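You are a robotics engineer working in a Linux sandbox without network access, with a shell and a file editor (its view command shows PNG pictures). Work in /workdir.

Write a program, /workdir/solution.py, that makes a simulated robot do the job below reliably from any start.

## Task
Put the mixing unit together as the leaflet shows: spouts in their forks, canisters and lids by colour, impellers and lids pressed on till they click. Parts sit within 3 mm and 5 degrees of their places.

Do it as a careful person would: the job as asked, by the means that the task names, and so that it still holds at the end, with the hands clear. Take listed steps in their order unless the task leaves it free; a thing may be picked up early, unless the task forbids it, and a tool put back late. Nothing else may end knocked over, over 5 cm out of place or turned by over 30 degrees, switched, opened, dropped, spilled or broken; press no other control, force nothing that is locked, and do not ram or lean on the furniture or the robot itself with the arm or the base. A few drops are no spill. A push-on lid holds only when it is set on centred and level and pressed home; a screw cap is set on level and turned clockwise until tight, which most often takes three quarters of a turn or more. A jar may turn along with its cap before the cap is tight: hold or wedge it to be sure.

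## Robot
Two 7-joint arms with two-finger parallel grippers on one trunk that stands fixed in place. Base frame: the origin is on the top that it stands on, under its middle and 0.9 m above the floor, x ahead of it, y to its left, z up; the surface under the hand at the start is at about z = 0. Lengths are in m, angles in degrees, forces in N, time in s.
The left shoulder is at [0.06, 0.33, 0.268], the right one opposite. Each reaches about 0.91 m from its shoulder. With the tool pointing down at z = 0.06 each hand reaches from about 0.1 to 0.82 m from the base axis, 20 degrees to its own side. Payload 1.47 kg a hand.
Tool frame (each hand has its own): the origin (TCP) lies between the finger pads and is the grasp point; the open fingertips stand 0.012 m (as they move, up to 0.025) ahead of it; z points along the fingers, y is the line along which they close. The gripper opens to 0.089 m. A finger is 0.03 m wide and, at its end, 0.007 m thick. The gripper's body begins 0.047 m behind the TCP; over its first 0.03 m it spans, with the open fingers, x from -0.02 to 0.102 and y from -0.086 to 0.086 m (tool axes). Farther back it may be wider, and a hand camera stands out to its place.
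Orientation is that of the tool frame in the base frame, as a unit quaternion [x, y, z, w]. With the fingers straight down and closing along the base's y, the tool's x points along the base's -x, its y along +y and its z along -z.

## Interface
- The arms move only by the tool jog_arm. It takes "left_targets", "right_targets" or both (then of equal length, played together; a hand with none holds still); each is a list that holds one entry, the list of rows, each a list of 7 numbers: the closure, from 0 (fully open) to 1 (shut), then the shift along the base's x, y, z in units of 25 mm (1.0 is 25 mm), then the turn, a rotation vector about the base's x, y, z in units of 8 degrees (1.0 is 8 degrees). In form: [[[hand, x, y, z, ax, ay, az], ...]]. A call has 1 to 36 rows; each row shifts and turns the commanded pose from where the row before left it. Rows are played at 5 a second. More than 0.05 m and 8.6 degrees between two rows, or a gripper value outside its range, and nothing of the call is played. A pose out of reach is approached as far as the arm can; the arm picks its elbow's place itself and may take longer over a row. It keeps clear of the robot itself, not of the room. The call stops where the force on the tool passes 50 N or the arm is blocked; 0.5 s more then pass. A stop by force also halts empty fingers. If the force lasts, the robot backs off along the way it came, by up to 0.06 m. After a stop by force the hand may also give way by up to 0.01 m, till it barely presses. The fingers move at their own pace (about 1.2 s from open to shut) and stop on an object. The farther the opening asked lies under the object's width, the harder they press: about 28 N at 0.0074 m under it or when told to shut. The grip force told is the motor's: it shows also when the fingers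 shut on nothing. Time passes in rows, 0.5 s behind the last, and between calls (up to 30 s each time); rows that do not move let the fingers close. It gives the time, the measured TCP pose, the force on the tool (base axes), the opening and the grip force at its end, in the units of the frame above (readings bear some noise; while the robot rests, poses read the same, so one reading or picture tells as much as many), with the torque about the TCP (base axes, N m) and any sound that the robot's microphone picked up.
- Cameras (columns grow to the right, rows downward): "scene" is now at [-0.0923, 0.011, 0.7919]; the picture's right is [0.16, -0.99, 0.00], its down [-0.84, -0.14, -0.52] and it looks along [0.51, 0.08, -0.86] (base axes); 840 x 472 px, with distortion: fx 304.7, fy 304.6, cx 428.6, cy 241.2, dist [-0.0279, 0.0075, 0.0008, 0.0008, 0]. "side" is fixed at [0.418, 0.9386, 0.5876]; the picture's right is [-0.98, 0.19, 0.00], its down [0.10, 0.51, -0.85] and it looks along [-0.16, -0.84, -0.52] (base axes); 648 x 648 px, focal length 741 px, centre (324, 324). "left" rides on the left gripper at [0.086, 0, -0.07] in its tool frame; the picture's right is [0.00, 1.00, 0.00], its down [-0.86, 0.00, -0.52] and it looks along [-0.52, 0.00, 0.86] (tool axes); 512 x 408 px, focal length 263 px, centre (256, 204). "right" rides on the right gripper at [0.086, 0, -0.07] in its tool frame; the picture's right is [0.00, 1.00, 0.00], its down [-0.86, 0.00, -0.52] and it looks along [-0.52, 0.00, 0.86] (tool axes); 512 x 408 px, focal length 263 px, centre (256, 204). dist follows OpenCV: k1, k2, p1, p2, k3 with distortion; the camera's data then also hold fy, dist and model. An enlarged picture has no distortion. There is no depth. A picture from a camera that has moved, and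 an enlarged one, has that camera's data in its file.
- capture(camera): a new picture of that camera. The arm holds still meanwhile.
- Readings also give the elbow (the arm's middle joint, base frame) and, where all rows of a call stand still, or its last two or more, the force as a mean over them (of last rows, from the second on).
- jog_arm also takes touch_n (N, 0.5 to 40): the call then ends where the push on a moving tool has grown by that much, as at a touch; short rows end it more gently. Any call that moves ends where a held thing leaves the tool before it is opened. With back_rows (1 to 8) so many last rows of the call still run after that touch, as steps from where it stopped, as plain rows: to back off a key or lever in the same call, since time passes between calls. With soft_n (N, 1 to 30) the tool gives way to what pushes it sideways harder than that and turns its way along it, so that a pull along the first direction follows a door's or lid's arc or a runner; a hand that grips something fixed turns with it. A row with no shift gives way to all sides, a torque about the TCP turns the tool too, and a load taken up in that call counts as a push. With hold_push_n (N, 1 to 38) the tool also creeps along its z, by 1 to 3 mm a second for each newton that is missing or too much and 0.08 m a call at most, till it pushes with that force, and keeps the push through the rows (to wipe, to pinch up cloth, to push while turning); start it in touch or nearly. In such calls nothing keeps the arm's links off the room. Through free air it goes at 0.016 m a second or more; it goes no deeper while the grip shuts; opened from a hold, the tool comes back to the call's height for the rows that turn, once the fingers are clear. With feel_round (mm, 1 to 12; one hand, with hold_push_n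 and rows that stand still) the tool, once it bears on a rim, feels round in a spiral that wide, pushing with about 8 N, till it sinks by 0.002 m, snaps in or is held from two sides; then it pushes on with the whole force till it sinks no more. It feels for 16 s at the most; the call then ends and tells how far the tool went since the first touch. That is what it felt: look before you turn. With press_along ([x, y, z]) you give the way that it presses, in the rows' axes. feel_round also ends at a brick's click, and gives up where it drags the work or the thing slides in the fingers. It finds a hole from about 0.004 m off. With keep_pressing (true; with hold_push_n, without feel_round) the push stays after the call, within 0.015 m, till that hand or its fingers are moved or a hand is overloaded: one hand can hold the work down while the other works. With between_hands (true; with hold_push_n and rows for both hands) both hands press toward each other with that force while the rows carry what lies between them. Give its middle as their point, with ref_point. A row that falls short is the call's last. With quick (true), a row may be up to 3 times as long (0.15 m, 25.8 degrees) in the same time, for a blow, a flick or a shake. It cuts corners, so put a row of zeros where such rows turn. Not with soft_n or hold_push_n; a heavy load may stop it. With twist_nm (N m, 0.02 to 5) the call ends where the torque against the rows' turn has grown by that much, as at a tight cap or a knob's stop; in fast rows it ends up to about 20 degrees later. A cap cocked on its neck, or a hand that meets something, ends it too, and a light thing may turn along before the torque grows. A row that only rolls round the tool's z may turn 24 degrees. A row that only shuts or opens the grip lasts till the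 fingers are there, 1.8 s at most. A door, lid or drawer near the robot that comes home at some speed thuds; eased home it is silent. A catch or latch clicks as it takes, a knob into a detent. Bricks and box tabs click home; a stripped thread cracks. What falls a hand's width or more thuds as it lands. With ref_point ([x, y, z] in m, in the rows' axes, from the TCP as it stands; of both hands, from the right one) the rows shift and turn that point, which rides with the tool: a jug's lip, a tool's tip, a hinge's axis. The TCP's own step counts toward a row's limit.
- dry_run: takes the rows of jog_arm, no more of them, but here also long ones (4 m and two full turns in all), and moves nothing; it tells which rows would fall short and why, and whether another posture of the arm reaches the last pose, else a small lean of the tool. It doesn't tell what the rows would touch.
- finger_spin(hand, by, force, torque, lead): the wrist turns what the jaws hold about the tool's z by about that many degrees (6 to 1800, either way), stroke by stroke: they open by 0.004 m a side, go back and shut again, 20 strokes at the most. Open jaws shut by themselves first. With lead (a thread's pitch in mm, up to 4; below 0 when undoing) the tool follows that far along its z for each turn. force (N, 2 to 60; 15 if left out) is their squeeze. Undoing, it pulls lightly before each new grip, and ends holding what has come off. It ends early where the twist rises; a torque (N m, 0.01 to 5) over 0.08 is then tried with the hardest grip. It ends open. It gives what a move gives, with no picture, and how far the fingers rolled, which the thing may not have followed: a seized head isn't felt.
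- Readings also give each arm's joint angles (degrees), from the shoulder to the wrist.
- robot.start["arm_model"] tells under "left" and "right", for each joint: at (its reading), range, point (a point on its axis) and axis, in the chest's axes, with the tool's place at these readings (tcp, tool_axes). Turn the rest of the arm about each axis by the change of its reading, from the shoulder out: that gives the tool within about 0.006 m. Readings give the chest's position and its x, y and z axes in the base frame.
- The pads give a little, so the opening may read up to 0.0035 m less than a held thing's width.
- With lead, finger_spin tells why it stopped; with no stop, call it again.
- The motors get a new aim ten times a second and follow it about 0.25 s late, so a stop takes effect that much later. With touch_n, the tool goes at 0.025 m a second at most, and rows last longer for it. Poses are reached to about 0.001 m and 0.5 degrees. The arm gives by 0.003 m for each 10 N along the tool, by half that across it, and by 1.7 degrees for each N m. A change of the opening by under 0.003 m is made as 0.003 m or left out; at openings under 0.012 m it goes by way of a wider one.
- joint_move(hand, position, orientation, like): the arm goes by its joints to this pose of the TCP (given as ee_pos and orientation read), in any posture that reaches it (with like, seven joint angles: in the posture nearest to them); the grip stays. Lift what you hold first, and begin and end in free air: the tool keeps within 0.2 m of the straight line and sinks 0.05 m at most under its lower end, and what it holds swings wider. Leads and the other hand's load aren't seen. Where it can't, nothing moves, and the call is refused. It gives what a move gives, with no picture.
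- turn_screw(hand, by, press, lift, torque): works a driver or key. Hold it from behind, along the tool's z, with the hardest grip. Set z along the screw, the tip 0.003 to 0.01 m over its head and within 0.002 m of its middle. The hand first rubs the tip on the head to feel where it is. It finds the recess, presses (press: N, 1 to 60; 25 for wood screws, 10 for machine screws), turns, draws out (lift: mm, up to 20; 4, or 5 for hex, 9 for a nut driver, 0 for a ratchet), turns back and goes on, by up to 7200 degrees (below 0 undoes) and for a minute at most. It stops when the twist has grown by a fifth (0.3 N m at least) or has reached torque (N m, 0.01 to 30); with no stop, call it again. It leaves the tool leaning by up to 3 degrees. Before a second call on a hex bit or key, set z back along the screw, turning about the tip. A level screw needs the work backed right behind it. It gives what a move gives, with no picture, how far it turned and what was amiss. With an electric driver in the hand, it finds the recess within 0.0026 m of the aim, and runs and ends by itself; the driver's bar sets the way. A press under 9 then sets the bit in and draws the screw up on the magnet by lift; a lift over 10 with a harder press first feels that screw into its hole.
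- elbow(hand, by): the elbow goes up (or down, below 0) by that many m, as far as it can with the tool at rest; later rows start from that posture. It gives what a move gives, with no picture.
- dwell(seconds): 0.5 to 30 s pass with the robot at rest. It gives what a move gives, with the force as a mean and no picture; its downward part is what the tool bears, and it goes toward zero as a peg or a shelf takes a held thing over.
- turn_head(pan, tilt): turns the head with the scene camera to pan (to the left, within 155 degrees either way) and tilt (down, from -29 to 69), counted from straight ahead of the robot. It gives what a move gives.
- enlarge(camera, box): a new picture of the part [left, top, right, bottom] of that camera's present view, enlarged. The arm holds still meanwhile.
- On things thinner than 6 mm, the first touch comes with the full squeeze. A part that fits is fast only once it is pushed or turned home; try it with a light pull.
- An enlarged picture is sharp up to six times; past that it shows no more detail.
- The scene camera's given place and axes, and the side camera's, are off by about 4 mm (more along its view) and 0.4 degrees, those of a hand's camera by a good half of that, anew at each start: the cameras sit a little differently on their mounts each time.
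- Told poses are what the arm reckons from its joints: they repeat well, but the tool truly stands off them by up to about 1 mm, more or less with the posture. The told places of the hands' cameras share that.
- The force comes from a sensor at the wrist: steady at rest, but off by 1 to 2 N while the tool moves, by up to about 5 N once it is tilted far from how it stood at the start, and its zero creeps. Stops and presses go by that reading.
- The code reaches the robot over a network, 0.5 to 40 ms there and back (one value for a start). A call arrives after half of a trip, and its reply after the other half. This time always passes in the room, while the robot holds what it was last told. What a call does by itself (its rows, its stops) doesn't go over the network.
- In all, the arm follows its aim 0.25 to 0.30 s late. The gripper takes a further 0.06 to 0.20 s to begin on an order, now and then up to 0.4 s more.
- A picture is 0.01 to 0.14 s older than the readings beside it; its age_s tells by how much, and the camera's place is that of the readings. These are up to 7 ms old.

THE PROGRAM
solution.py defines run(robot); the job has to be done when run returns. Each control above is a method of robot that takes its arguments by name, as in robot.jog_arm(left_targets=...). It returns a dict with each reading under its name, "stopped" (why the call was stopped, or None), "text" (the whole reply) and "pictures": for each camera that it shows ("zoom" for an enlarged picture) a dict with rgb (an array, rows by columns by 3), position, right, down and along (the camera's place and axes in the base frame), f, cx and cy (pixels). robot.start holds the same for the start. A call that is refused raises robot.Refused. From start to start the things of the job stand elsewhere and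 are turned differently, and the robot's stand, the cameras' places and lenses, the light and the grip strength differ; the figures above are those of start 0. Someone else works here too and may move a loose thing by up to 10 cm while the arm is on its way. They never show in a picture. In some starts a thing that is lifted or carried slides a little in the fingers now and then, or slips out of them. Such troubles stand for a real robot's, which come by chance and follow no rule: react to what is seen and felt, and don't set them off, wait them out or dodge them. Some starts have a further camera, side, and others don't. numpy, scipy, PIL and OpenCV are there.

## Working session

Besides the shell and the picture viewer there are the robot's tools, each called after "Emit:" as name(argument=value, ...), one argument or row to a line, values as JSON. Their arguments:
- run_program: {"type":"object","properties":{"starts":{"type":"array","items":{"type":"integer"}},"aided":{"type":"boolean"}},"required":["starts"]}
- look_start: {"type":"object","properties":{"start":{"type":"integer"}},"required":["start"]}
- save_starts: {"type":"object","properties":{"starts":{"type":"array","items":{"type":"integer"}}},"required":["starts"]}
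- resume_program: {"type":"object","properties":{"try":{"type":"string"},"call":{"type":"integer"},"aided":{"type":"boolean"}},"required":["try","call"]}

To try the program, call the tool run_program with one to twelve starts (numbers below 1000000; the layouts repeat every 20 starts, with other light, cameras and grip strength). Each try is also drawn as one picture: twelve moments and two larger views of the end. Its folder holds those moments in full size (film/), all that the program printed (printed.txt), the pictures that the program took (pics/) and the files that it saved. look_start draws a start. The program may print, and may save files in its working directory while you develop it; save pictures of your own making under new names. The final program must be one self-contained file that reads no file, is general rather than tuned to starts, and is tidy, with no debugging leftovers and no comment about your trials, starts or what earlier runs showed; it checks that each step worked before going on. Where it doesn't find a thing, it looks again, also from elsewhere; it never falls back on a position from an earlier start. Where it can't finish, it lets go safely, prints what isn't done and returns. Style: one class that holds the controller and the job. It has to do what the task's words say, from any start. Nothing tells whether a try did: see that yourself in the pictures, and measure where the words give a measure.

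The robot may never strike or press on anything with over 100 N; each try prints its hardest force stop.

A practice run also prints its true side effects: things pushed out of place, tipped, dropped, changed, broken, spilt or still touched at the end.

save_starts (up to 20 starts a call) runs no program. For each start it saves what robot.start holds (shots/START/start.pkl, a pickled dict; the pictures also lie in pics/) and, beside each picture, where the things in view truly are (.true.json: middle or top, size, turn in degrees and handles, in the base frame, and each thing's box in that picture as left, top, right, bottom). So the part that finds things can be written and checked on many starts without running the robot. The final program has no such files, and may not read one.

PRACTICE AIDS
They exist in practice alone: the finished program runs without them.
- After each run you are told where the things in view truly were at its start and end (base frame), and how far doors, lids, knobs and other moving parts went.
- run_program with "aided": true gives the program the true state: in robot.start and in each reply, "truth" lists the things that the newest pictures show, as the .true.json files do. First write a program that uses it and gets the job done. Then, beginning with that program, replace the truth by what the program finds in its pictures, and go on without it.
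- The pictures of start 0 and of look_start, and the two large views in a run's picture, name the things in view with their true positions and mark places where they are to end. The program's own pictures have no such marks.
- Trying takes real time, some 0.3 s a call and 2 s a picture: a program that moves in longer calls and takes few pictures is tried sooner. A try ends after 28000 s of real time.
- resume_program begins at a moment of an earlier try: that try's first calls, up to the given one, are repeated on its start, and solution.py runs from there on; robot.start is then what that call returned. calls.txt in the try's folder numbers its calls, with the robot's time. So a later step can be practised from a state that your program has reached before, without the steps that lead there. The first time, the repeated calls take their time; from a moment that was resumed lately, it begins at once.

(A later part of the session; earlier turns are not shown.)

Emit:
run_program(
  starts=[100,103,104,106,107,109,110,111,112,115,117,119],
)

```text
start 100: the program ran to its end; ended at 3842 s after 1268 calls; force stops 0; side effects: none; picture: runs/036_start100/film.png
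truly, at the start (base frame, m): mixer chassis middle [0.222, 0.113, 0.063], turned 101.0 degrees; mixer drip pan middle [0.195, 0.36, 0.014], turned -90.0 degrees; blue whipper chamber middle [0.204, -0.08, 0.025], turned -90.0 degrees; white mixer funnel middle [0.293, -0.075, 0.023], turned -90.0 degrees; black steam cover middle [0.38, -0.075, 0.012], turned -90.0 degrees; green tea canister middle [0.306, 0.367, 0.039], turned 82.0 degrees; blue whipper chamber middle [0.204, -0.165, 0.025], turned -90.0 degrees; white mixer funnel middle [0.293, -0.162, 0.023], turned -90.0 degrees; black steam cover middle [0.38, -0.162, 0.012], turned -90.0 degrees; brown coffee canister middle [0.331, 0.293, 0.039], turned -90.0 degrees; red impeller middle [0.212, -0.255, 0.015], turned -45.0 degrees; green canister lid middle [0.36, -0.25, 0.012], turned -90.0 degrees; red impeller middle [0.265, -0.247, 0.015], turned -90.0 degrees; brown canister lid middle [0.317, 0.456, 0.012], turned 77.0 degrees; mixing unit leaflet middle [0.555, -0.18, 0.133], turned -90.0 degrees; samosa middle [0.52, 0.165, 0.032], turned 90.0 degrees
truly, at the end (base frame, m): mixer chassis middle [0.222, 0.113, 0.063], turned 101.0 degrees; mixer drip pan middle [0.309, 0.129, 0.018], turned 101.0 degrees; blue whipper chamber middle [0.27, 0.071, 0.061], turned 101.0 degrees; white mixer funnel middle [0.249, 0.067, 0.093], turned -14.0 degrees; black steam cover middle [0.231, 0.167, 0.114], turned -126.0 degrees; green tea canister middle [0.193, 0.056, 0.151], turned 100.0 degrees; blue whipper chamber middle [0.251, 0.17, 0.061], turned 100.0 degrees; white mixer funnel middle [0.231, 0.167, 0.093], turned -11.0 degrees; black steam cover middle [0.25, 0.068, 0.114], turned -133.0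 degrees; brown coffee canister middle [0.174, 0.154, 0.151], turned 101.0 degrees; red impeller middle [0.249, 0.067, 0.059], turned -35.0 degrees; green canister lid middle [0.169, 0.052, 0.188], turned -79.0 degrees; brown canister lid middle [0.15, 0.15, 0.188], turned 101.0 degrees; chai jug middle [0.25, 0.691, 0.05], turned 90.0 degrees; sugar cube middle [0.243, 0.836, 0.01], turned 90.0 degrees; teaspoon middle [0.36, 0.811, 0.002], turned 105.0 degrees
coffee funnel: it is not to be seen
coffee funnel: it is not where it was
coffee funnel: it is not to be seen
coffee funnel: it is not to be seen

start 103: the program ran to its end; ended at 585 s after 389 calls; force stops 0; side effects: none; picture: runs/036_start103/film.png
truly, at the start (base frame, m): mixer chassis middle [0.32, 0.21, 0.063], turned -90.0 degrees; mixer drip pan middle [0.258, 0.562, 0.014], turned -180.0 degrees; blue whipper chamber middle [0.254, 0.02, 0.025], turned -90.0 degrees; white mixer funnel middle [0.363, 0.041, 0.023], turned -50.0 degrees; black steam cover middle [0.452, 0.019, 0.013], turned -39.0 degrees; green tea canister middle [0.381, 0.48, 0.039], turned -90.0 degrees; blue whipper chamber middle [0.254, -0.065, 0.025], turned -90.0 degrees; white mixer funnel middle [0.343, -0.062, 0.023], turned -90.0 degrees; black steam cover middle [0.43, -0.062, 0.012], turned -90.0 degrees; brown coffee canister middle [0.381, 0.393, 0.039], turned -90.0 degrees; red impeller middle [0.207, -0.164, 0.015], turned -89.0 degrees; green canister lid middle [0.41, -0.15, 0.012], turned -90.0 degrees; red impeller middle [0.316, -0.131, 0.015], turned -130.0 degrees; brown canister lid middle [0.412, 0.578, 0.012], turned 100.0 degrees; mixing unit leaflet middle [0.605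, -0.08, 0.133], turned -90.0 degrees; samosa middle [0.57, 0.265, 0.032], turned 90.0 degrees
truly, at the end (base frame, m): mixer chassis middle [0.375, 0.194, 0.063], turned -90.0 degrees; mixer drip pan middle [0.286, 0.193, 0.018], turned 90.0 degrees; blue whipper chamber middle [0.337, 0.143, 0.061], turned -89.0 degrees; white mixer funnel middle [0.358, 0.143, 0.093], turned -69.0 degrees; black steam cover middle [0.358, 0.143, 0.114], turned 112.0 degrees; green tea canister middle [0.414, 0.244, 0.151], turned -90.0 degrees; blue whipper chamber middle [0.336, 0.244, 0.061], turned -90.0 degrees; white mixer funnel middle [0.357, 0.243, 0.093], turned 100.0 degrees; black steam cover middle [0.357, 0.243, 0.114], turned 80.0 degrees; brown coffee canister middle [0.415, 0.143, 0.151], turned -90.0 degrees; red impeller middle [0.357, 0.144, 0.059], turned 73.0 degrees; green canister lid middle [0.439, 0.244, 0.188], turned 90.0 degrees; red impeller middle [0.356, 0.244, 0.059], turned 71.0 degrees; brown canister lid middle [0.439, 0.144, 0.188], turned -90.0 degrees; chai jug middle [0.3, 0.791, 0.05], turned 90.0 degrees; yellow canister tray middle [0.33, 0.481, 0.006], turned -90.0 degrees
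pan: the chassis is not where it was

start 104: the program ran to its end; ended at 593 s after 385 calls; force stops 0; side effects: none; picture: runs/036_start104/film.png
truly, at the start (base frame, m): mixer chassis middle [0.27, 0.11, 0.063], turned -90.0 degrees; mixer drip pan middle [0.195, 0.36, 0.014], turned -90.0 degrees; blue whipper chamber middle [0.201, -0.075, 0.025], turned 170.0 degrees; white mixer funnel middle [0.293, -0.075, 0.023], turned -90.0 degrees; black steam cover middle [0.38, -0.075, 0.012], turned -90.0 degrees; green tea canister middle [0.335, 0.378, 0.039], turned 106.0 degrees; blue whipper chamber middle [0.204, -0.165, 0.025], turned -90.0 degrees; white mixer funnel middle [0.293, -0.162, 0.023], turned -90.0 degrees; black steam cover middle [0.38, -0.162, 0.012], turned -90.0 degrees; brown coffee canister middle [0.331, 0.293, 0.039], turned -90.0 degrees; red impeller middle [0.19, -0.247, 0.015], turned -90.0 degrees; green canister lid middle [0.36, -0.25, 0.012], turned -90.0 degrees; red impeller middle [0.265, -0.247, 0.015], turned -90.0 degrees; brown canister lid middle [0.355, 0.467, 0.012], turned -90.0 degrees; mixing unit leaflet middle [0.555, -0.18, 0.133], turned -90.0 degrees; yellow draining tray middle [0.28, -0.16, 0.006], turned -90.0 degrees
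truly, at the end (base frame, m): mixer chassis middle [0.27, 0.11, 0.063], turned -90.0 degrees; mixer drip pan middle [0.182, 0.11, 0.018], turned 90.0 degrees; blue whipper chamber middle [0.231, 0.06, 0.061], turned -90.0 degrees; white mixer funnel middle [0.253, 0.06, 0.093], turned 70.0 degrees; black steam cover middle [0.252, 0.16, 0.114], turned 70.0 degrees; green tea canister middle [0.309, 0.16, 0.151], turned -90.0 degrees; blue whipper chamber middle [0.231, 0.159, 0.061], turned -90.0 degrees; white mixer funnel middle [0.252, 0.16, 0.093], turned 20.0 degrees; black steam cover middle [0.252, 0.06, 0.114], turned 90.0 degrees; brown coffee canister middle [0.31, 0.059, 0.151], turned -90.0 degrees; red impeller middle [0.252, 0.06, 0.059], turned 90.0 degrees; green canister lid middle [0.334, 0.16, 0.188], turned 90.0 degrees; red impeller middle [0.252, 0.16, 0.059], turned -180.0 degrees; brown canister lid middle [0.335, 0.059, 0.188], turned 90.0 degrees; chai jug middle [0.25, 0.691, 0.05], turned 90.0 degrees; sugar cube middle [0.243, 0.836, 0.01], turned 90.0 degrees

start 106: the program ran to its end; ended at 689 s after 431 calls; force stops 0; side effects: none; picture: runs/036_start106/film.png
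truly, at the start (base frame, m): mixer chassis middle [0.27, 0.06, 0.063], turned -90.0 degrees; mixer drip pan middle [0.196, 0.374, 0.014], turned -70.0 degrees; blue whipper chamber middle [0.15, -0.117, 0.025], turned -125.0 degrees; white mixer funnel middle [0.293, -0.125, 0.023], turned -90.0 degrees; black steam cover middle [0.368, -0.137, 0.012], turned -92.0 degrees; green tea canister middle [0.331, 0.33, 0.039], turned -90.0 degrees; blue whipper chamber middle [0.182, -0.217, 0.025], turned -68.0 degrees; white mixer funnel middle [0.293, -0.212, 0.023], turned -90.0 degrees; black steam cover middle [0.38, -0.212, 0.012], turned -90.0 degrees; brown coffee canister middle [0.331, 0.243, 0.039], turned -90.0 degrees; red impeller middle [0.205, -0.307, 0.015], turned -173.0 degrees; green canister lid middle [0.341, -0.3, 0.012], turned -3.0 degrees; red impeller middle [0.265, -0.297, 0.015], turned -90.0 degrees; brown canister lid middle [0.355, 0.417, 0.012], turned -90.0 degrees; mixing unit leaflet middle [0.555, -0.23, 0.133], turned -90.0 degrees; yellow draining tray middle [0.28, -0.21, 0.006], turned -90.0 degrees
truly, at the end (base frame, m): mixer chassis middle [0.27, 0.06, 0.063], turned -90.0 degrees; mixer drip pan middle [0.182, 0.06, 0.018], turned 90.0 degrees; blue whipper chamber middle [0.231, 0.011, 0.061], turned -90.0 degrees; white mixer funnel middle [0.253, 0.011, 0.093], turned -40.0 degrees; black steam cover middle [0.252, 0.11, 0.114], turned 29.0 degrees; green tea canister middle [0.31, 0.11, 0.151], turned -90.0 degrees; blue whipper chamber middle [0.231, 0.111, 0.061], turned -90.0 degrees; white mixer funnel middle [0.252, 0.111, 0.093], turned 19.0 degrees; black steam cover middle [0.252, 0.012, 0.114], turned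 60.0 degrees; brown coffee canister middle [0.31, 0.01, 0.151], turned -90.0 degrees; red impeller middle [0.252, 0.11, 0.059], turned -4.0 degrees; green canister lid middle [0.335, 0.11, 0.188], turned 91.0 degrees; red impeller middle [0.252, 0.01, 0.059], turned -160.0 degrees; brown canister lid middle [0.335, 0.01, 0.188], turned 90.0 degrees; chai jug middle [0.25, 0.641, 0.05], turned 90.0 degrees; sugar cube middle [0.243, 0.786, 0.01], turned 90.0 degrees

start 107: the program ran to its end; ended at 614 s after 395 calls; force stops 0; side effects: none; picture: runs/036_start107/film.png
truly, at the start (base frame, m): mixer chassis middle [0.27, 0.11, 0.063], turned -90.0 degrees; mixer drip pan middle [0.197, 0.404, 0.014], turned -85.0 degrees; blue whipper chamber middle [0.204, -0.08, 0.025], turned -90.0 degrees; white mixer funnel middle [0.293, -0.075, 0.023], turned -90.0 degrees; black steam cover middle [0.392, -0.059, 0.012], turned 166.0 degrees; green tea canister middle [0.331, 0.38, 0.039], turned -90.0 degrees; blue whipper chamber middle [0.204, -0.165, 0.025], turned -90.0 degrees; white mixer funnel middle [0.293, -0.162, 0.023], turned -90.0 degrees; black steam cover middle [0.38, -0.162, 0.012], turned -90.0 degrees; brown coffee canister middle [0.331, 0.293, 0.039], turned -90.0 degrees; red impeller middle [0.151, -0.254, 0.015], turned -95.0 degrees; green canister lid middle [0.36, -0.25, 0.012], turned -90.0 degrees; red impeller middle [0.265, -0.247, 0.015], turned -90.0 degrees; brown canister lid middle [0.326, 0.467, 0.012], turned -165.0 degrees; mixing unit leaflet middle [0.555, -0.18, 0.133], turned -90.0 degrees; yellow draining tray middle [0.28, -0.16, 0.006], turned -90.0 degrees
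truly, at the end (base frame, m): mixer chassis middle [0.27, 0.11, 0.063], turned -90.0 degrees; mixer drip pan middle [0.182, 0.11, 0.018], turned 90.0 degrees; blue whipper chamber middle [0.231, 0.06, 0.061], turned -90.0 degrees; white mixer funnel middle [0.252, 0.061, 0.093], turned 71.0 degrees; black steam cover middle [0.252, 0.06, 0.114], turned -64.0 degrees; green tea canister middle [0.309, 0.16, 0.151], turned -89.0 degrees; blue whipper chamber middle [0.231, 0.16, 0.061], turned -90.0 degrees; white mixer funnel middle [0.252, 0.16, 0.093], turned 80.0 degrees; black steam cover middle [0.253, 0.16, 0.114], turned 90.0 degrees; brown coffee canister middle [0.31, 0.059, 0.151], turned -90.0 degrees; red impeller middle [0.252, 0.06, 0.059], turned 45.0 degrees; green canister lid middle [0.334, 0.16, 0.188], turned 91.0 degrees; red impeller middle [0.252, 0.16, 0.059], turned 180.0 degrees; brown canister lid middle [0.335, 0.059, 0.188], turned -89.0 degrees; chai jug middle [0.25, 0.691, 0.05], turned 90.0 degrees; sugar cube middle [0.243, 0.836, 0.01], turned 90.0 degrees

start 109: the program ran to its end; ended at 600 s after 386 calls; force stops 0; side effects: none; picture: runs/036_start109/film.png
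truly, at the start (base frame, m): mixer chassis middle [0.372, 0.109, 0.063], turned 178.0 degrees; mixer drip pan middle [0.245, 0.36, 0.014], turned -90.0 degrees; blue whipper chamber middle [0.254, -0.08, 0.025], turned -90.0 degrees; white mixer funnel middle [0.343, -0.075, 0.023], turned -90.0 degrees; black steam cover middle [0.43, -0.075, 0.012], turned -90.0 degrees; green tea canister middle [0.38, 0.38, 0.039], turned -90.0 degrees; blue whipper chamber middle [0.254, -0.165, 0.025], turned -90.0 degrees; white mixer funnel middle [0.343, -0.162, 0.023], turned -90.0 degrees; black steam cover middle [0.427, -0.144, 0.012], turned -91.0 degrees; brown coffee canister middle [0.381, 0.293, 0.039], turned -90.0 degrees; red impeller middle [0.204, -0.255, 0.015], turned 107.0 degrees; green canister lid middle [0.41, -0.25, 0.012], turned -90.0 degrees; red impeller middle [0.253, -0.229, 0.015], turned 179.0 degrees; brown canister lid middle [0.366, 0.465, 0.012], turned -59.0 degrees; mixing unit leaflet middle [0.605, -0.18, 0.133], turned -90.0 degrees; yellow draining tray middle [0.33, -0.16, 0.006], turned -90.0 degrees
truly, at the end (base frame, m): mixer chassis middle [0.372, 0.109, 0.063], turned 178.0 degrees; mixer drip pan middle [0.376, 0.197, 0.018], turned -2.0 degrees; blue whipper chamber middle [0.423, 0.146, 0.061], turned 178.0 degrees; white mixer funnel middle [0.422, 0.126, 0.093], turned 129.0 degrees; black steam cover middle [0.323, 0.128, 0.114], turned 39.0 degrees; green tea canister middle [0.421, 0.068, 0.151], turned 178.0 degrees; blue whipper chamber middle [0.323, 0.15, 0.061], turned 178.0 degrees; white mixer funnel middle [0.323, 0.129, 0.093], turned -11.0 degrees; black steam cover middle [0.423, 0.126, 0.114],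 turned -64.0 degrees; brown coffee canister middle [0.321, 0.071, 0.151], turned 178.0 degrees; red impeller middle [0.323, 0.129, 0.059], turned -163.0 degrees; green canister lid middle [0.42, 0.044, 0.188], turned -2.0 degrees; red impeller middle [0.423, 0.125, 0.059], turned -94.0 degrees; brown canister lid middle [0.32, 0.046, 0.188], turned -2.0 degrees; chai jug middle [0.3, 0.691, 0.05], turned 90.0 degrees; sugar cube middle [0.293, 0.836, 0.01], turned 90.0 degrees

start 110: the program ran to its end; ended at 892 s after 529 calls; force stops 0; side effects: none; picture: runs/036_start110/film.png
truly, at the start (base frame, m): mixer chassis middle [0.27, 0.16, 0.063], turned -90.0 degrees; mixer drip pan middle [0.195, 0.41, 0.014], turned -90.0 degrees; blue whipper chamber middle [0.162, -0.032, 0.025], turned -107.0 degrees; white mixer funnel middle [0.293, -0.025, 0.023], turned -90.0 degrees; black steam cover middle [0.393, -0.007, 0.012], turned 135.0 degrees; green tea canister middle [0.331, 0.43, 0.039], turned -90.0 degrees; blue whipper chamber middle [0.204, -0.115, 0.025], turned -90.0 degrees; white mixer funnel middle [0.293, -0.112, 0.023], turned -90.0 degrees; black steam cover middle [0.399, -0.115, 0.012], turned 74.0 degrees; brown coffee canister middle [0.331, 0.343, 0.039], turned -90.0 degrees; red impeller middle [0.176, -0.183, 0.015], turned -138.0 degrees; green canister lid middle [0.36, -0.2, 0.012], turned -90.0 degrees; red impeller middle [0.25, -0.199, 0.015], turned -99.0 degrees; brown canister lid middle [0.247, 0.525, 0.012], turned -91.0 degrees; mixing unit leaflet middle [0.555, -0.13, 0.133], turned -90.0 degrees; yellow draining tray middle [0.28, -0.11, 0.006], turned -90.0 degrees
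truly, at the end (base frame, m): mixer chassis middle [0.27, 0.16, 0.063], turned -90.0 degrees; mixer drip pan middle [0.182, 0.159, 0.018], turned 90.0 degrees; blue whipper chamber middle [0.232, 0.11, 0.061], turned -90.0 degrees; white mixer funnel middle [0.253, 0.11, 0.093], turned 71.0 degrees; black steam cover middle [0.252, 0.21, 0.114], turned -85.0 degrees; green tea canister middle [0.31, 0.21, 0.151], turned -90.0 degrees; blue whipper chamber middle [0.231, 0.21, 0.061], turned -89.0 degrees; white mixer funnel middle [0.252, 0.21, 0.093], turned 100.0 degrees; black steam cover middle [0.253, 0.109, 0.114], turned -96.0 degrees; brown coffee canister middle [0.31, 0.11, 0.151], turned -90.0 degrees; red impeller middle [0.252, 0.11, 0.059], turned 52.0 degrees; green canister lid middle [0.335, 0.21, 0.188], turned 90.0 degrees; red impeller middle [0.252, 0.21, 0.059], turned 101.0 degrees; brown canister lid middle [0.335, 0.11, 0.188], turned 90.0 degrees; chai jug middle [0.25, 0.741, 0.05], turned 90.0 degrees; chai glass middle [0.477, 0.676, 0.048], turned 90.0 degrees
pan: it is not where it was
pan: something is in its way
tea canister: it slipped out of the fingers

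start 111: the program ran to its end; ended at 595 s after 404 calls; force stops 0; side effects: none; picture: runs/036_start111/film.png
truly, at the start (base frame, m): mixer chassis middle [0.32, 0.06, 0.063], turned -90.0 degrees; mixer drip pan middle [0.245, 0.31, 0.014], turned -90.0 degrees; blue whipper chamber middle [0.217, -0.127, 0.025], turned 9.0 degrees; white mixer funnel middle [0.343, -0.125, 0.023], turned -90.0 degrees; black steam cover middle [0.43, -0.125, 0.012], turned -90.0 degrees; green tea canister middle [0.381, 0.33, 0.039], turned -90.0 degrees; blue whipper chamber middle [0.254, -0.215, 0.025], turned -90.0 degrees; white mixer funnel middle [0.343, -0.212, 0.023], turned -90.0 degrees; black steam cover middle [0.43, -0.212, 0.012], turned -90.0 degrees; brown coffee canister middle [0.381, 0.243, 0.039], turned -90.0 degrees; red impeller middle [0.23, -0.289, 0.015], turned 54.0 degrees; green canister lid middle [0.41, -0.3, 0.012], turned -90.0 degrees; red impeller middle [0.299, -0.284, 0.015], turned -152.0 degrees; brown canister lid middle [0.405, 0.417, 0.012], turned -90.0 degrees; yellow draining tray middle [0.33, -0.21, 0.006], turned -90.0 degrees; samosa middle [0.57, 0.115, 0.032], turned 90.0 degrees
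truly, at the end (base frame, m): mixer chassis middle [0.32, 0.06, 0.063], turned -90.0 degrees; mixer drip pan middle [0.232, 0.061, 0.018], turned 90.0 degrees; blue whipper chamber middle [0.282, 0.01, 0.061], turned -90.0 degrees; white mixer funnel middle [0.303, 0.01, 0.093], turned 70.0 degrees; black steam cover middle [0.303, 0.112, 0.114], turned 20.0 degrees; green tea canister middle [0.359, 0.111, 0.151], turned -90.0 degrees; blue whipper chamber middle [0.281, 0.11, 0.061], turned -90.0 degrees; white mixer funnel middle [0.303, 0.111, 0.093], turned 17.0 degrees; black steam cover middle [0.303, 0.01, 0.114], turned 85.0 degrees; brown coffee canister middle [0.36, 0.009, 0.151], turned -90.0 degrees; red impeller middle [0.302, 0.01, 0.059], turned -135.0 degrees; green canister lid middle [0.384, 0.111, 0.188], turned 90.0 degrees; red impeller middle [0.302, 0.11, 0.059], turned 25.0 degrees; brown canister lid middle [0.384, 0.009, 0.188], turned 90.0 degrees; chai jug middle [0.3, 0.641, 0.05], turned 90.0 degrees; sugar cube middle [0.293, 0.786, 0.01], turned 90.0 degrees
coffee lid: it is not where it was

start 112: the program ran to its end; ended at 658 s after 426 calls; force stops 0; side effects: none; picture: runs/036_start112/film.png
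truly, at the start (base frame, m): mixer chassis middle [0.27, 0.11, 0.063], turned -90.0 degrees; mixer drip pan middle [0.195, 0.36, 0.014], turned -90.0 degrees; blue whipper chamber middle [0.198, -0.063, 0.025], turned -176.0 degrees; white mixer funnel middle [0.293, -0.075, 0.023], turned -90.0 degrees; black steam cover middle [0.38, -0.075, 0.012], turned -90.0 degrees; green tea canister middle [0.33, 0.38, 0.039], turned -90.0 degrees; blue whipper chamber middle [0.204, -0.165, 0.025], turned -90.0 degrees; white mixer funnel middle [0.293, -0.162, 0.023], turned -90.0 degrees; black steam cover middle [0.38, -0.162, 0.012], turned -90.0 degrees; brown coffee canister middle [0.331, 0.293, 0.039], turned -90.0 degrees; red impeller middle [0.216, -0.272, 0.015], turned -19.0 degrees; green canister lid middle [0.346, -0.246, 0.012], turned 117.0 degrees; red impeller middle [0.265, -0.247, 0.015], turned -90.0 degrees; brown canister lid middle [0.339, 0.484, 0.012], turned -96.0 degrees; mixing unit leaflet middle [0.555, -0.18, 0.133], turned -90.0 degrees; yellow draining tray middle [0.28, -0.16, 0.006], turned -90.0 degrees
truly, at the end (base frame, m): mixer chassis middle [0.27, 0.11, 0.063], turned -90.0 degrees; mixer drip pan middle [0.182, 0.11, 0.018], turned 90.0 degrees; blue whipper chamber middle [0.231, 0.061, 0.061], turned -90.0 degrees; white mixer funnel middle [0.252, 0.061, 0.093], turned -30.0 degrees; black steam cover middle [0.252, 0.061, 0.114], turned 71.0 degrees; green tea canister middle [0.31, 0.161, 0.151], turned -90.0 degrees; blue whipper chamber middle [0.231, 0.161, 0.061], turned -90.0 degrees; white mixer funnel middle [0.253, 0.161, 0.093], turned 20.0 degrees; black steam cover middle [0.253, 0.162, 0.114], turned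 50.0 degrees; brown coffee canister middle [0.31, 0.06, 0.151], turned -90.0 degrees; red impeller middle [0.252, 0.06, 0.059], turned 142.0 degrees; green canister lid middle [0.335, 0.161, 0.188], turned -90.0 degrees; red impeller middle [0.252, 0.16, 0.059], turned 90.0 degrees; brown canister lid middle [0.334, 0.06, 0.188], turned 90.0 degrees; chai jug middle [0.25, 0.691, 0.05], turned 90.0 degrees; sugar cube middle [0.243, 0.836, 0.01], turned 90.0 degrees
pan: the fingers did not close on it

start 115: the program ran to its end; ended at 594 s after 398 calls; force stops 0; side effects: none; picture: runs/036_start115/film.png
truly, at the start (base frame, m): mixer chassis middle [0.32, 0.06, 0.063], turned -90.0 degrees; mixer drip pan middle [0.245, 0.31, 0.014], turned -90.0 degrees; blue whipper chamber middle [0.254, -0.13, 0.025], turned -90.0 degrees; white mixer funnel middle [0.343, -0.125, 0.023], turned -90.0 degrees; black steam cover middle [0.43, -0.125, 0.012], turned -90.0 degrees; green tea canister middle [0.381, 0.33, 0.039], turned -90.0 degrees; blue whipper chamber middle [0.254, -0.215, 0.025], turned -90.0 degrees; white mixer funnel middle [0.347, -0.219, 0.023], turned 106.0 degrees; black steam cover middle [0.43, -0.212, 0.012], turned -90.0 degrees; brown coffee canister middle [0.379, 0.24, 0.039], turned 69.0 degrees; red impeller middle [0.258, -0.318, 0.015], turned -79.0 degrees; green canister lid middle [0.41, -0.3, 0.012], turned -90.0 degrees; red impeller middle [0.315, -0.297, 0.015], turned -90.0 degrees; brown canister lid middle [0.405, 0.417, 0.012], turned -90.0 degrees; mixing unit leaflet middle [0.605, -0.23, 0.133], turned -90.0 degrees; yellow draining tray middle [0.33, -0.21, 0.006], turned -90.0 degrees
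truly, at the end (base frame, m): mixer chassis middle [0.32, 0.06, 0.063], turned -90.0 degrees; mixer drip pan middle [0.232, 0.06, 0.018], turned 90.0 degrees; blue whipper chamber middle [0.282, 0.01, 0.061], turned -90.0 degrees; white mixer funnel middle [0.304, 0.009, 0.093], turned -29.0 degrees; black steam cover middle [0.304, 0.009, 0.114], turned 20.0 degrees; green tea canister middle [0.36, 0.11, 0.151], turned -90.0 degrees; blue whipper chamber middle [0.282, 0.11, 0.061], turned -90.0 degrees; white mixer funnel middle [0.304, 0.11, 0.093], turned 157.0 degrees; black steam cover middle [0.304, 0.109, 0.114], turned 71.0 degrees; brown coffee canister middle [0.36, 0.01, 0.151], turned -90.0 degrees; red impeller middle [0.302, 0.01, 0.059], turned 41.0 degrees; green canister lid middle [0.385, 0.11, 0.188], turned 90.0 degrees; red impeller middle [0.302, 0.11, 0.059], turned 78.0 degrees; brown canister lid middle [0.385, 0.01, 0.188], turned 90.0 degrees; chai jug middle [0.3, 0.641, 0.05], turned 90.0 degrees; sugar cube middle [0.293, 0.786, 0.01], turned 90.0 degrees
tea funnel: it is not where it was

start 117: the program ran to its end; ended at 610 s after 397 calls; force stops 0; side effects: none; picture: runs/036_start117/film.png
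truly, at the start (base frame, m): mixer chassis middle [0.32, 0.11, 0.063], turned -90.0 degrees; mixer drip pan middle [0.245, 0.36, 0.014], turned -90.0 degrees; blue whipper chamber middle [0.254, -0.08, 0.025], turned -90.0 degrees; white mixer funnel middle [0.343, -0.075, 0.023], turned -90.0 degrees; black steam cover middle [0.43, -0.075, 0.012], turned -90.0 degrees; green tea canister middle [0.38, 0.38, 0.039], turned -90.0 degrees; blue whipper chamber middle [0.217, -0.183, 0.025], turned -96.0 degrees; white mixer funnel middle [0.343, -0.162, 0.023], turned -90.0 degrees; black steam cover middle [0.43, -0.162, 0.012], turned -90.0 degrees; brown coffee canister middle [0.381, 0.293, 0.039], turned -90.0 degrees; red impeller middle [0.24, -0.247, 0.015], turned -90.0 degrees; green canister lid middle [0.41, -0.25, 0.012], turned -90.0 degrees; red impeller middle [0.315, -0.247, 0.015], turned -90.0 degrees; brown canister lid middle [0.405, 0.467, 0.012], turned -90.0 degrees; mixing unit leaflet middle [0.605, -0.18, 0.133], turned -90.0 degrees; yellow draining tray middle [0.33, -0.16, 0.006], turned -90.0 degrees
truly, at the end (base frame, m): mixer chassis middle [0.32, 0.11, 0.063], turned -90.0 degrees; mixer drip pan middle [0.232, 0.109, 0.018], turned -90.0 degrees; blue whipper chamber middle [0.282, 0.16, 0.061], turned -90.0 degrees; white mixer funnel middle [0.302, 0.06, 0.093], turned 71.0 degrees; black steam cover middle [0.302, 0.06, 0.114], turned 71.0 degrees; green tea canister middle [0.36, 0.16, 0.151], turned -90.0 degrees; blue whipper chamber middle [0.282, 0.06, 0.061], turned -90.0 degrees; white mixer funnel middle [0.303, 0.16, 0.093], turned 71.0 degrees; black steam cover middle [0.303, 0.16, 0.114], turned 71.0 degrees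; brown coffee canister middle [0.36, 0.06, 0.151], turned -90.0 degrees; red impeller middle [0.302, 0.06, 0.059], turned 10.0 degrees; green canister lid middle [0.384, 0.16, 0.188], turned 90.0 degrees; red impeller middle [0.302, 0.16, 0.059], turned 90.0 degrees; brown canister lid middle [0.384, 0.06, 0.188], turned 89.0 degrees; chai jug middle [0.3, 0.691, 0.05], turned 90.0 degrees; sugar cube middle [0.293, 0.836, 0.01], turned 90.0 degrees
pan: it is not where it was

start 119: the program ran to its end; ended at 584 s after 396 calls; force stops 0; side effects: none; picture: runs/036_start119/film.png
truly, at the start (base frame, m): mixer chassis middle [0.27, 0.06, 0.063], turned -90.0 degrees; mixer drip pan middle [0.185, 0.377, 0.014], turned -97.0 degrees; blue whipper chamber middle [0.194, -0.118, 0.025], turned -36.0 degrees; white mixer funnel middle [0.293, -0.125, 0.023], turned -90.0 degrees; black steam cover middle [0.393, -0.122, 0.012], turned 173.0 degrees; green tea canister middle [0.331, 0.33, 0.039], turned -90.0 degrees; blue whipper chamber middle [0.204, -0.215, 0.025], turned -90.0 degrees; white mixer funnel middle [0.293, -0.212, 0.023], turned -90.0 degrees; black steam cover middle [0.384, -0.229, 0.012], turned 84.0 degrees; brown coffee canister middle [0.331, 0.243, 0.039], turned -90.0 degrees; red impeller middle [0.15, -0.273, 0.015], turned 136.0 degrees; green canister lid middle [0.36, -0.3, 0.012], turned -90.0 degrees; red impeller middle [0.232, -0.306, 0.015], turned -66.0 degrees; brown canister lid middle [0.316, 0.431, 0.012], turned 81.0 degrees; mixing unit leaflet middle [0.555, -0.23, 0.133], turned -90.0 degrees; yellow draining tray middle [0.28, -0.21, 0.006], turned -90.0 degrees
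truly, at the end (base frame, m): mixer chassis middle [0.27, 0.06, 0.063], turned -90.0 degrees; mixer drip pan middle [0.182, 0.059, 0.018], turned -90.0 degrees; blue whipper chamber middle [0.231, 0.01, 0.061], turned -90.0 degrees; white mixer funnel middle [0.253, 0.01, 0.093], turned 73.0 degrees; black steam cover middle [0.252, 0.111, 0.114], turned -45.0 degrees; green tea canister middle [0.31, 0.111, 0.151], turned -90.0 degrees; blue whipper chamber middle [0.231, 0.11, 0.061], turned -90.0 degrees; white mixer funnel middle [0.252, 0.11, 0.093], turned 70.0 degrees; black steam cover middle [0.252, 0.01, 0.114], turned -157.0 degrees; brown coffee canister middle [0.31, 0.01, 0.151], turned -90.0 degrees; red impeller middle [0.252, 0.01, 0.059], turned -67.0 degrees; green canister lid middle [0.334, 0.111, 0.188], turned 90.0 degrees; red impeller middle [0.252, 0.11, 0.059], turned 107.0 degrees; brown canister lid middle [0.335, 0.01, 0.188], turned -91.0 degrees; chai jug middle [0.25, 0.641, 0.05], turned 90.0 degrees; sugar cube middle [0.243, 0.786, 0.01], turned 90.0 degrees
```

```bash
cd /workdir; ls; wc src/*; ls runs | tail -30
```

```text
log.txt
pics
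runs
shots
solution.py
src
start0
tmp
tools
  153   748  6088 src/a_geometry.py
  347  2561 18166 src/b_models.py
  468  3155 25081 src/c_vision.py
  742  4276 38615 src/z_job.py
 1710 10740 87950 total
026_start60
027_start80
027_start81
027_start82
027_start85
027_start88
027_start89
027_start91
027_start93
027_start94
027_start96
027_start98
027_start99
031_start91
032_start99
033_start99
034_start99
035_start85
036_start100
036_start103
036_start104
036_start106
036_start107
036_start109
036_start110
036_start111
036_start112
036_start115
036_start117
036_start119
```

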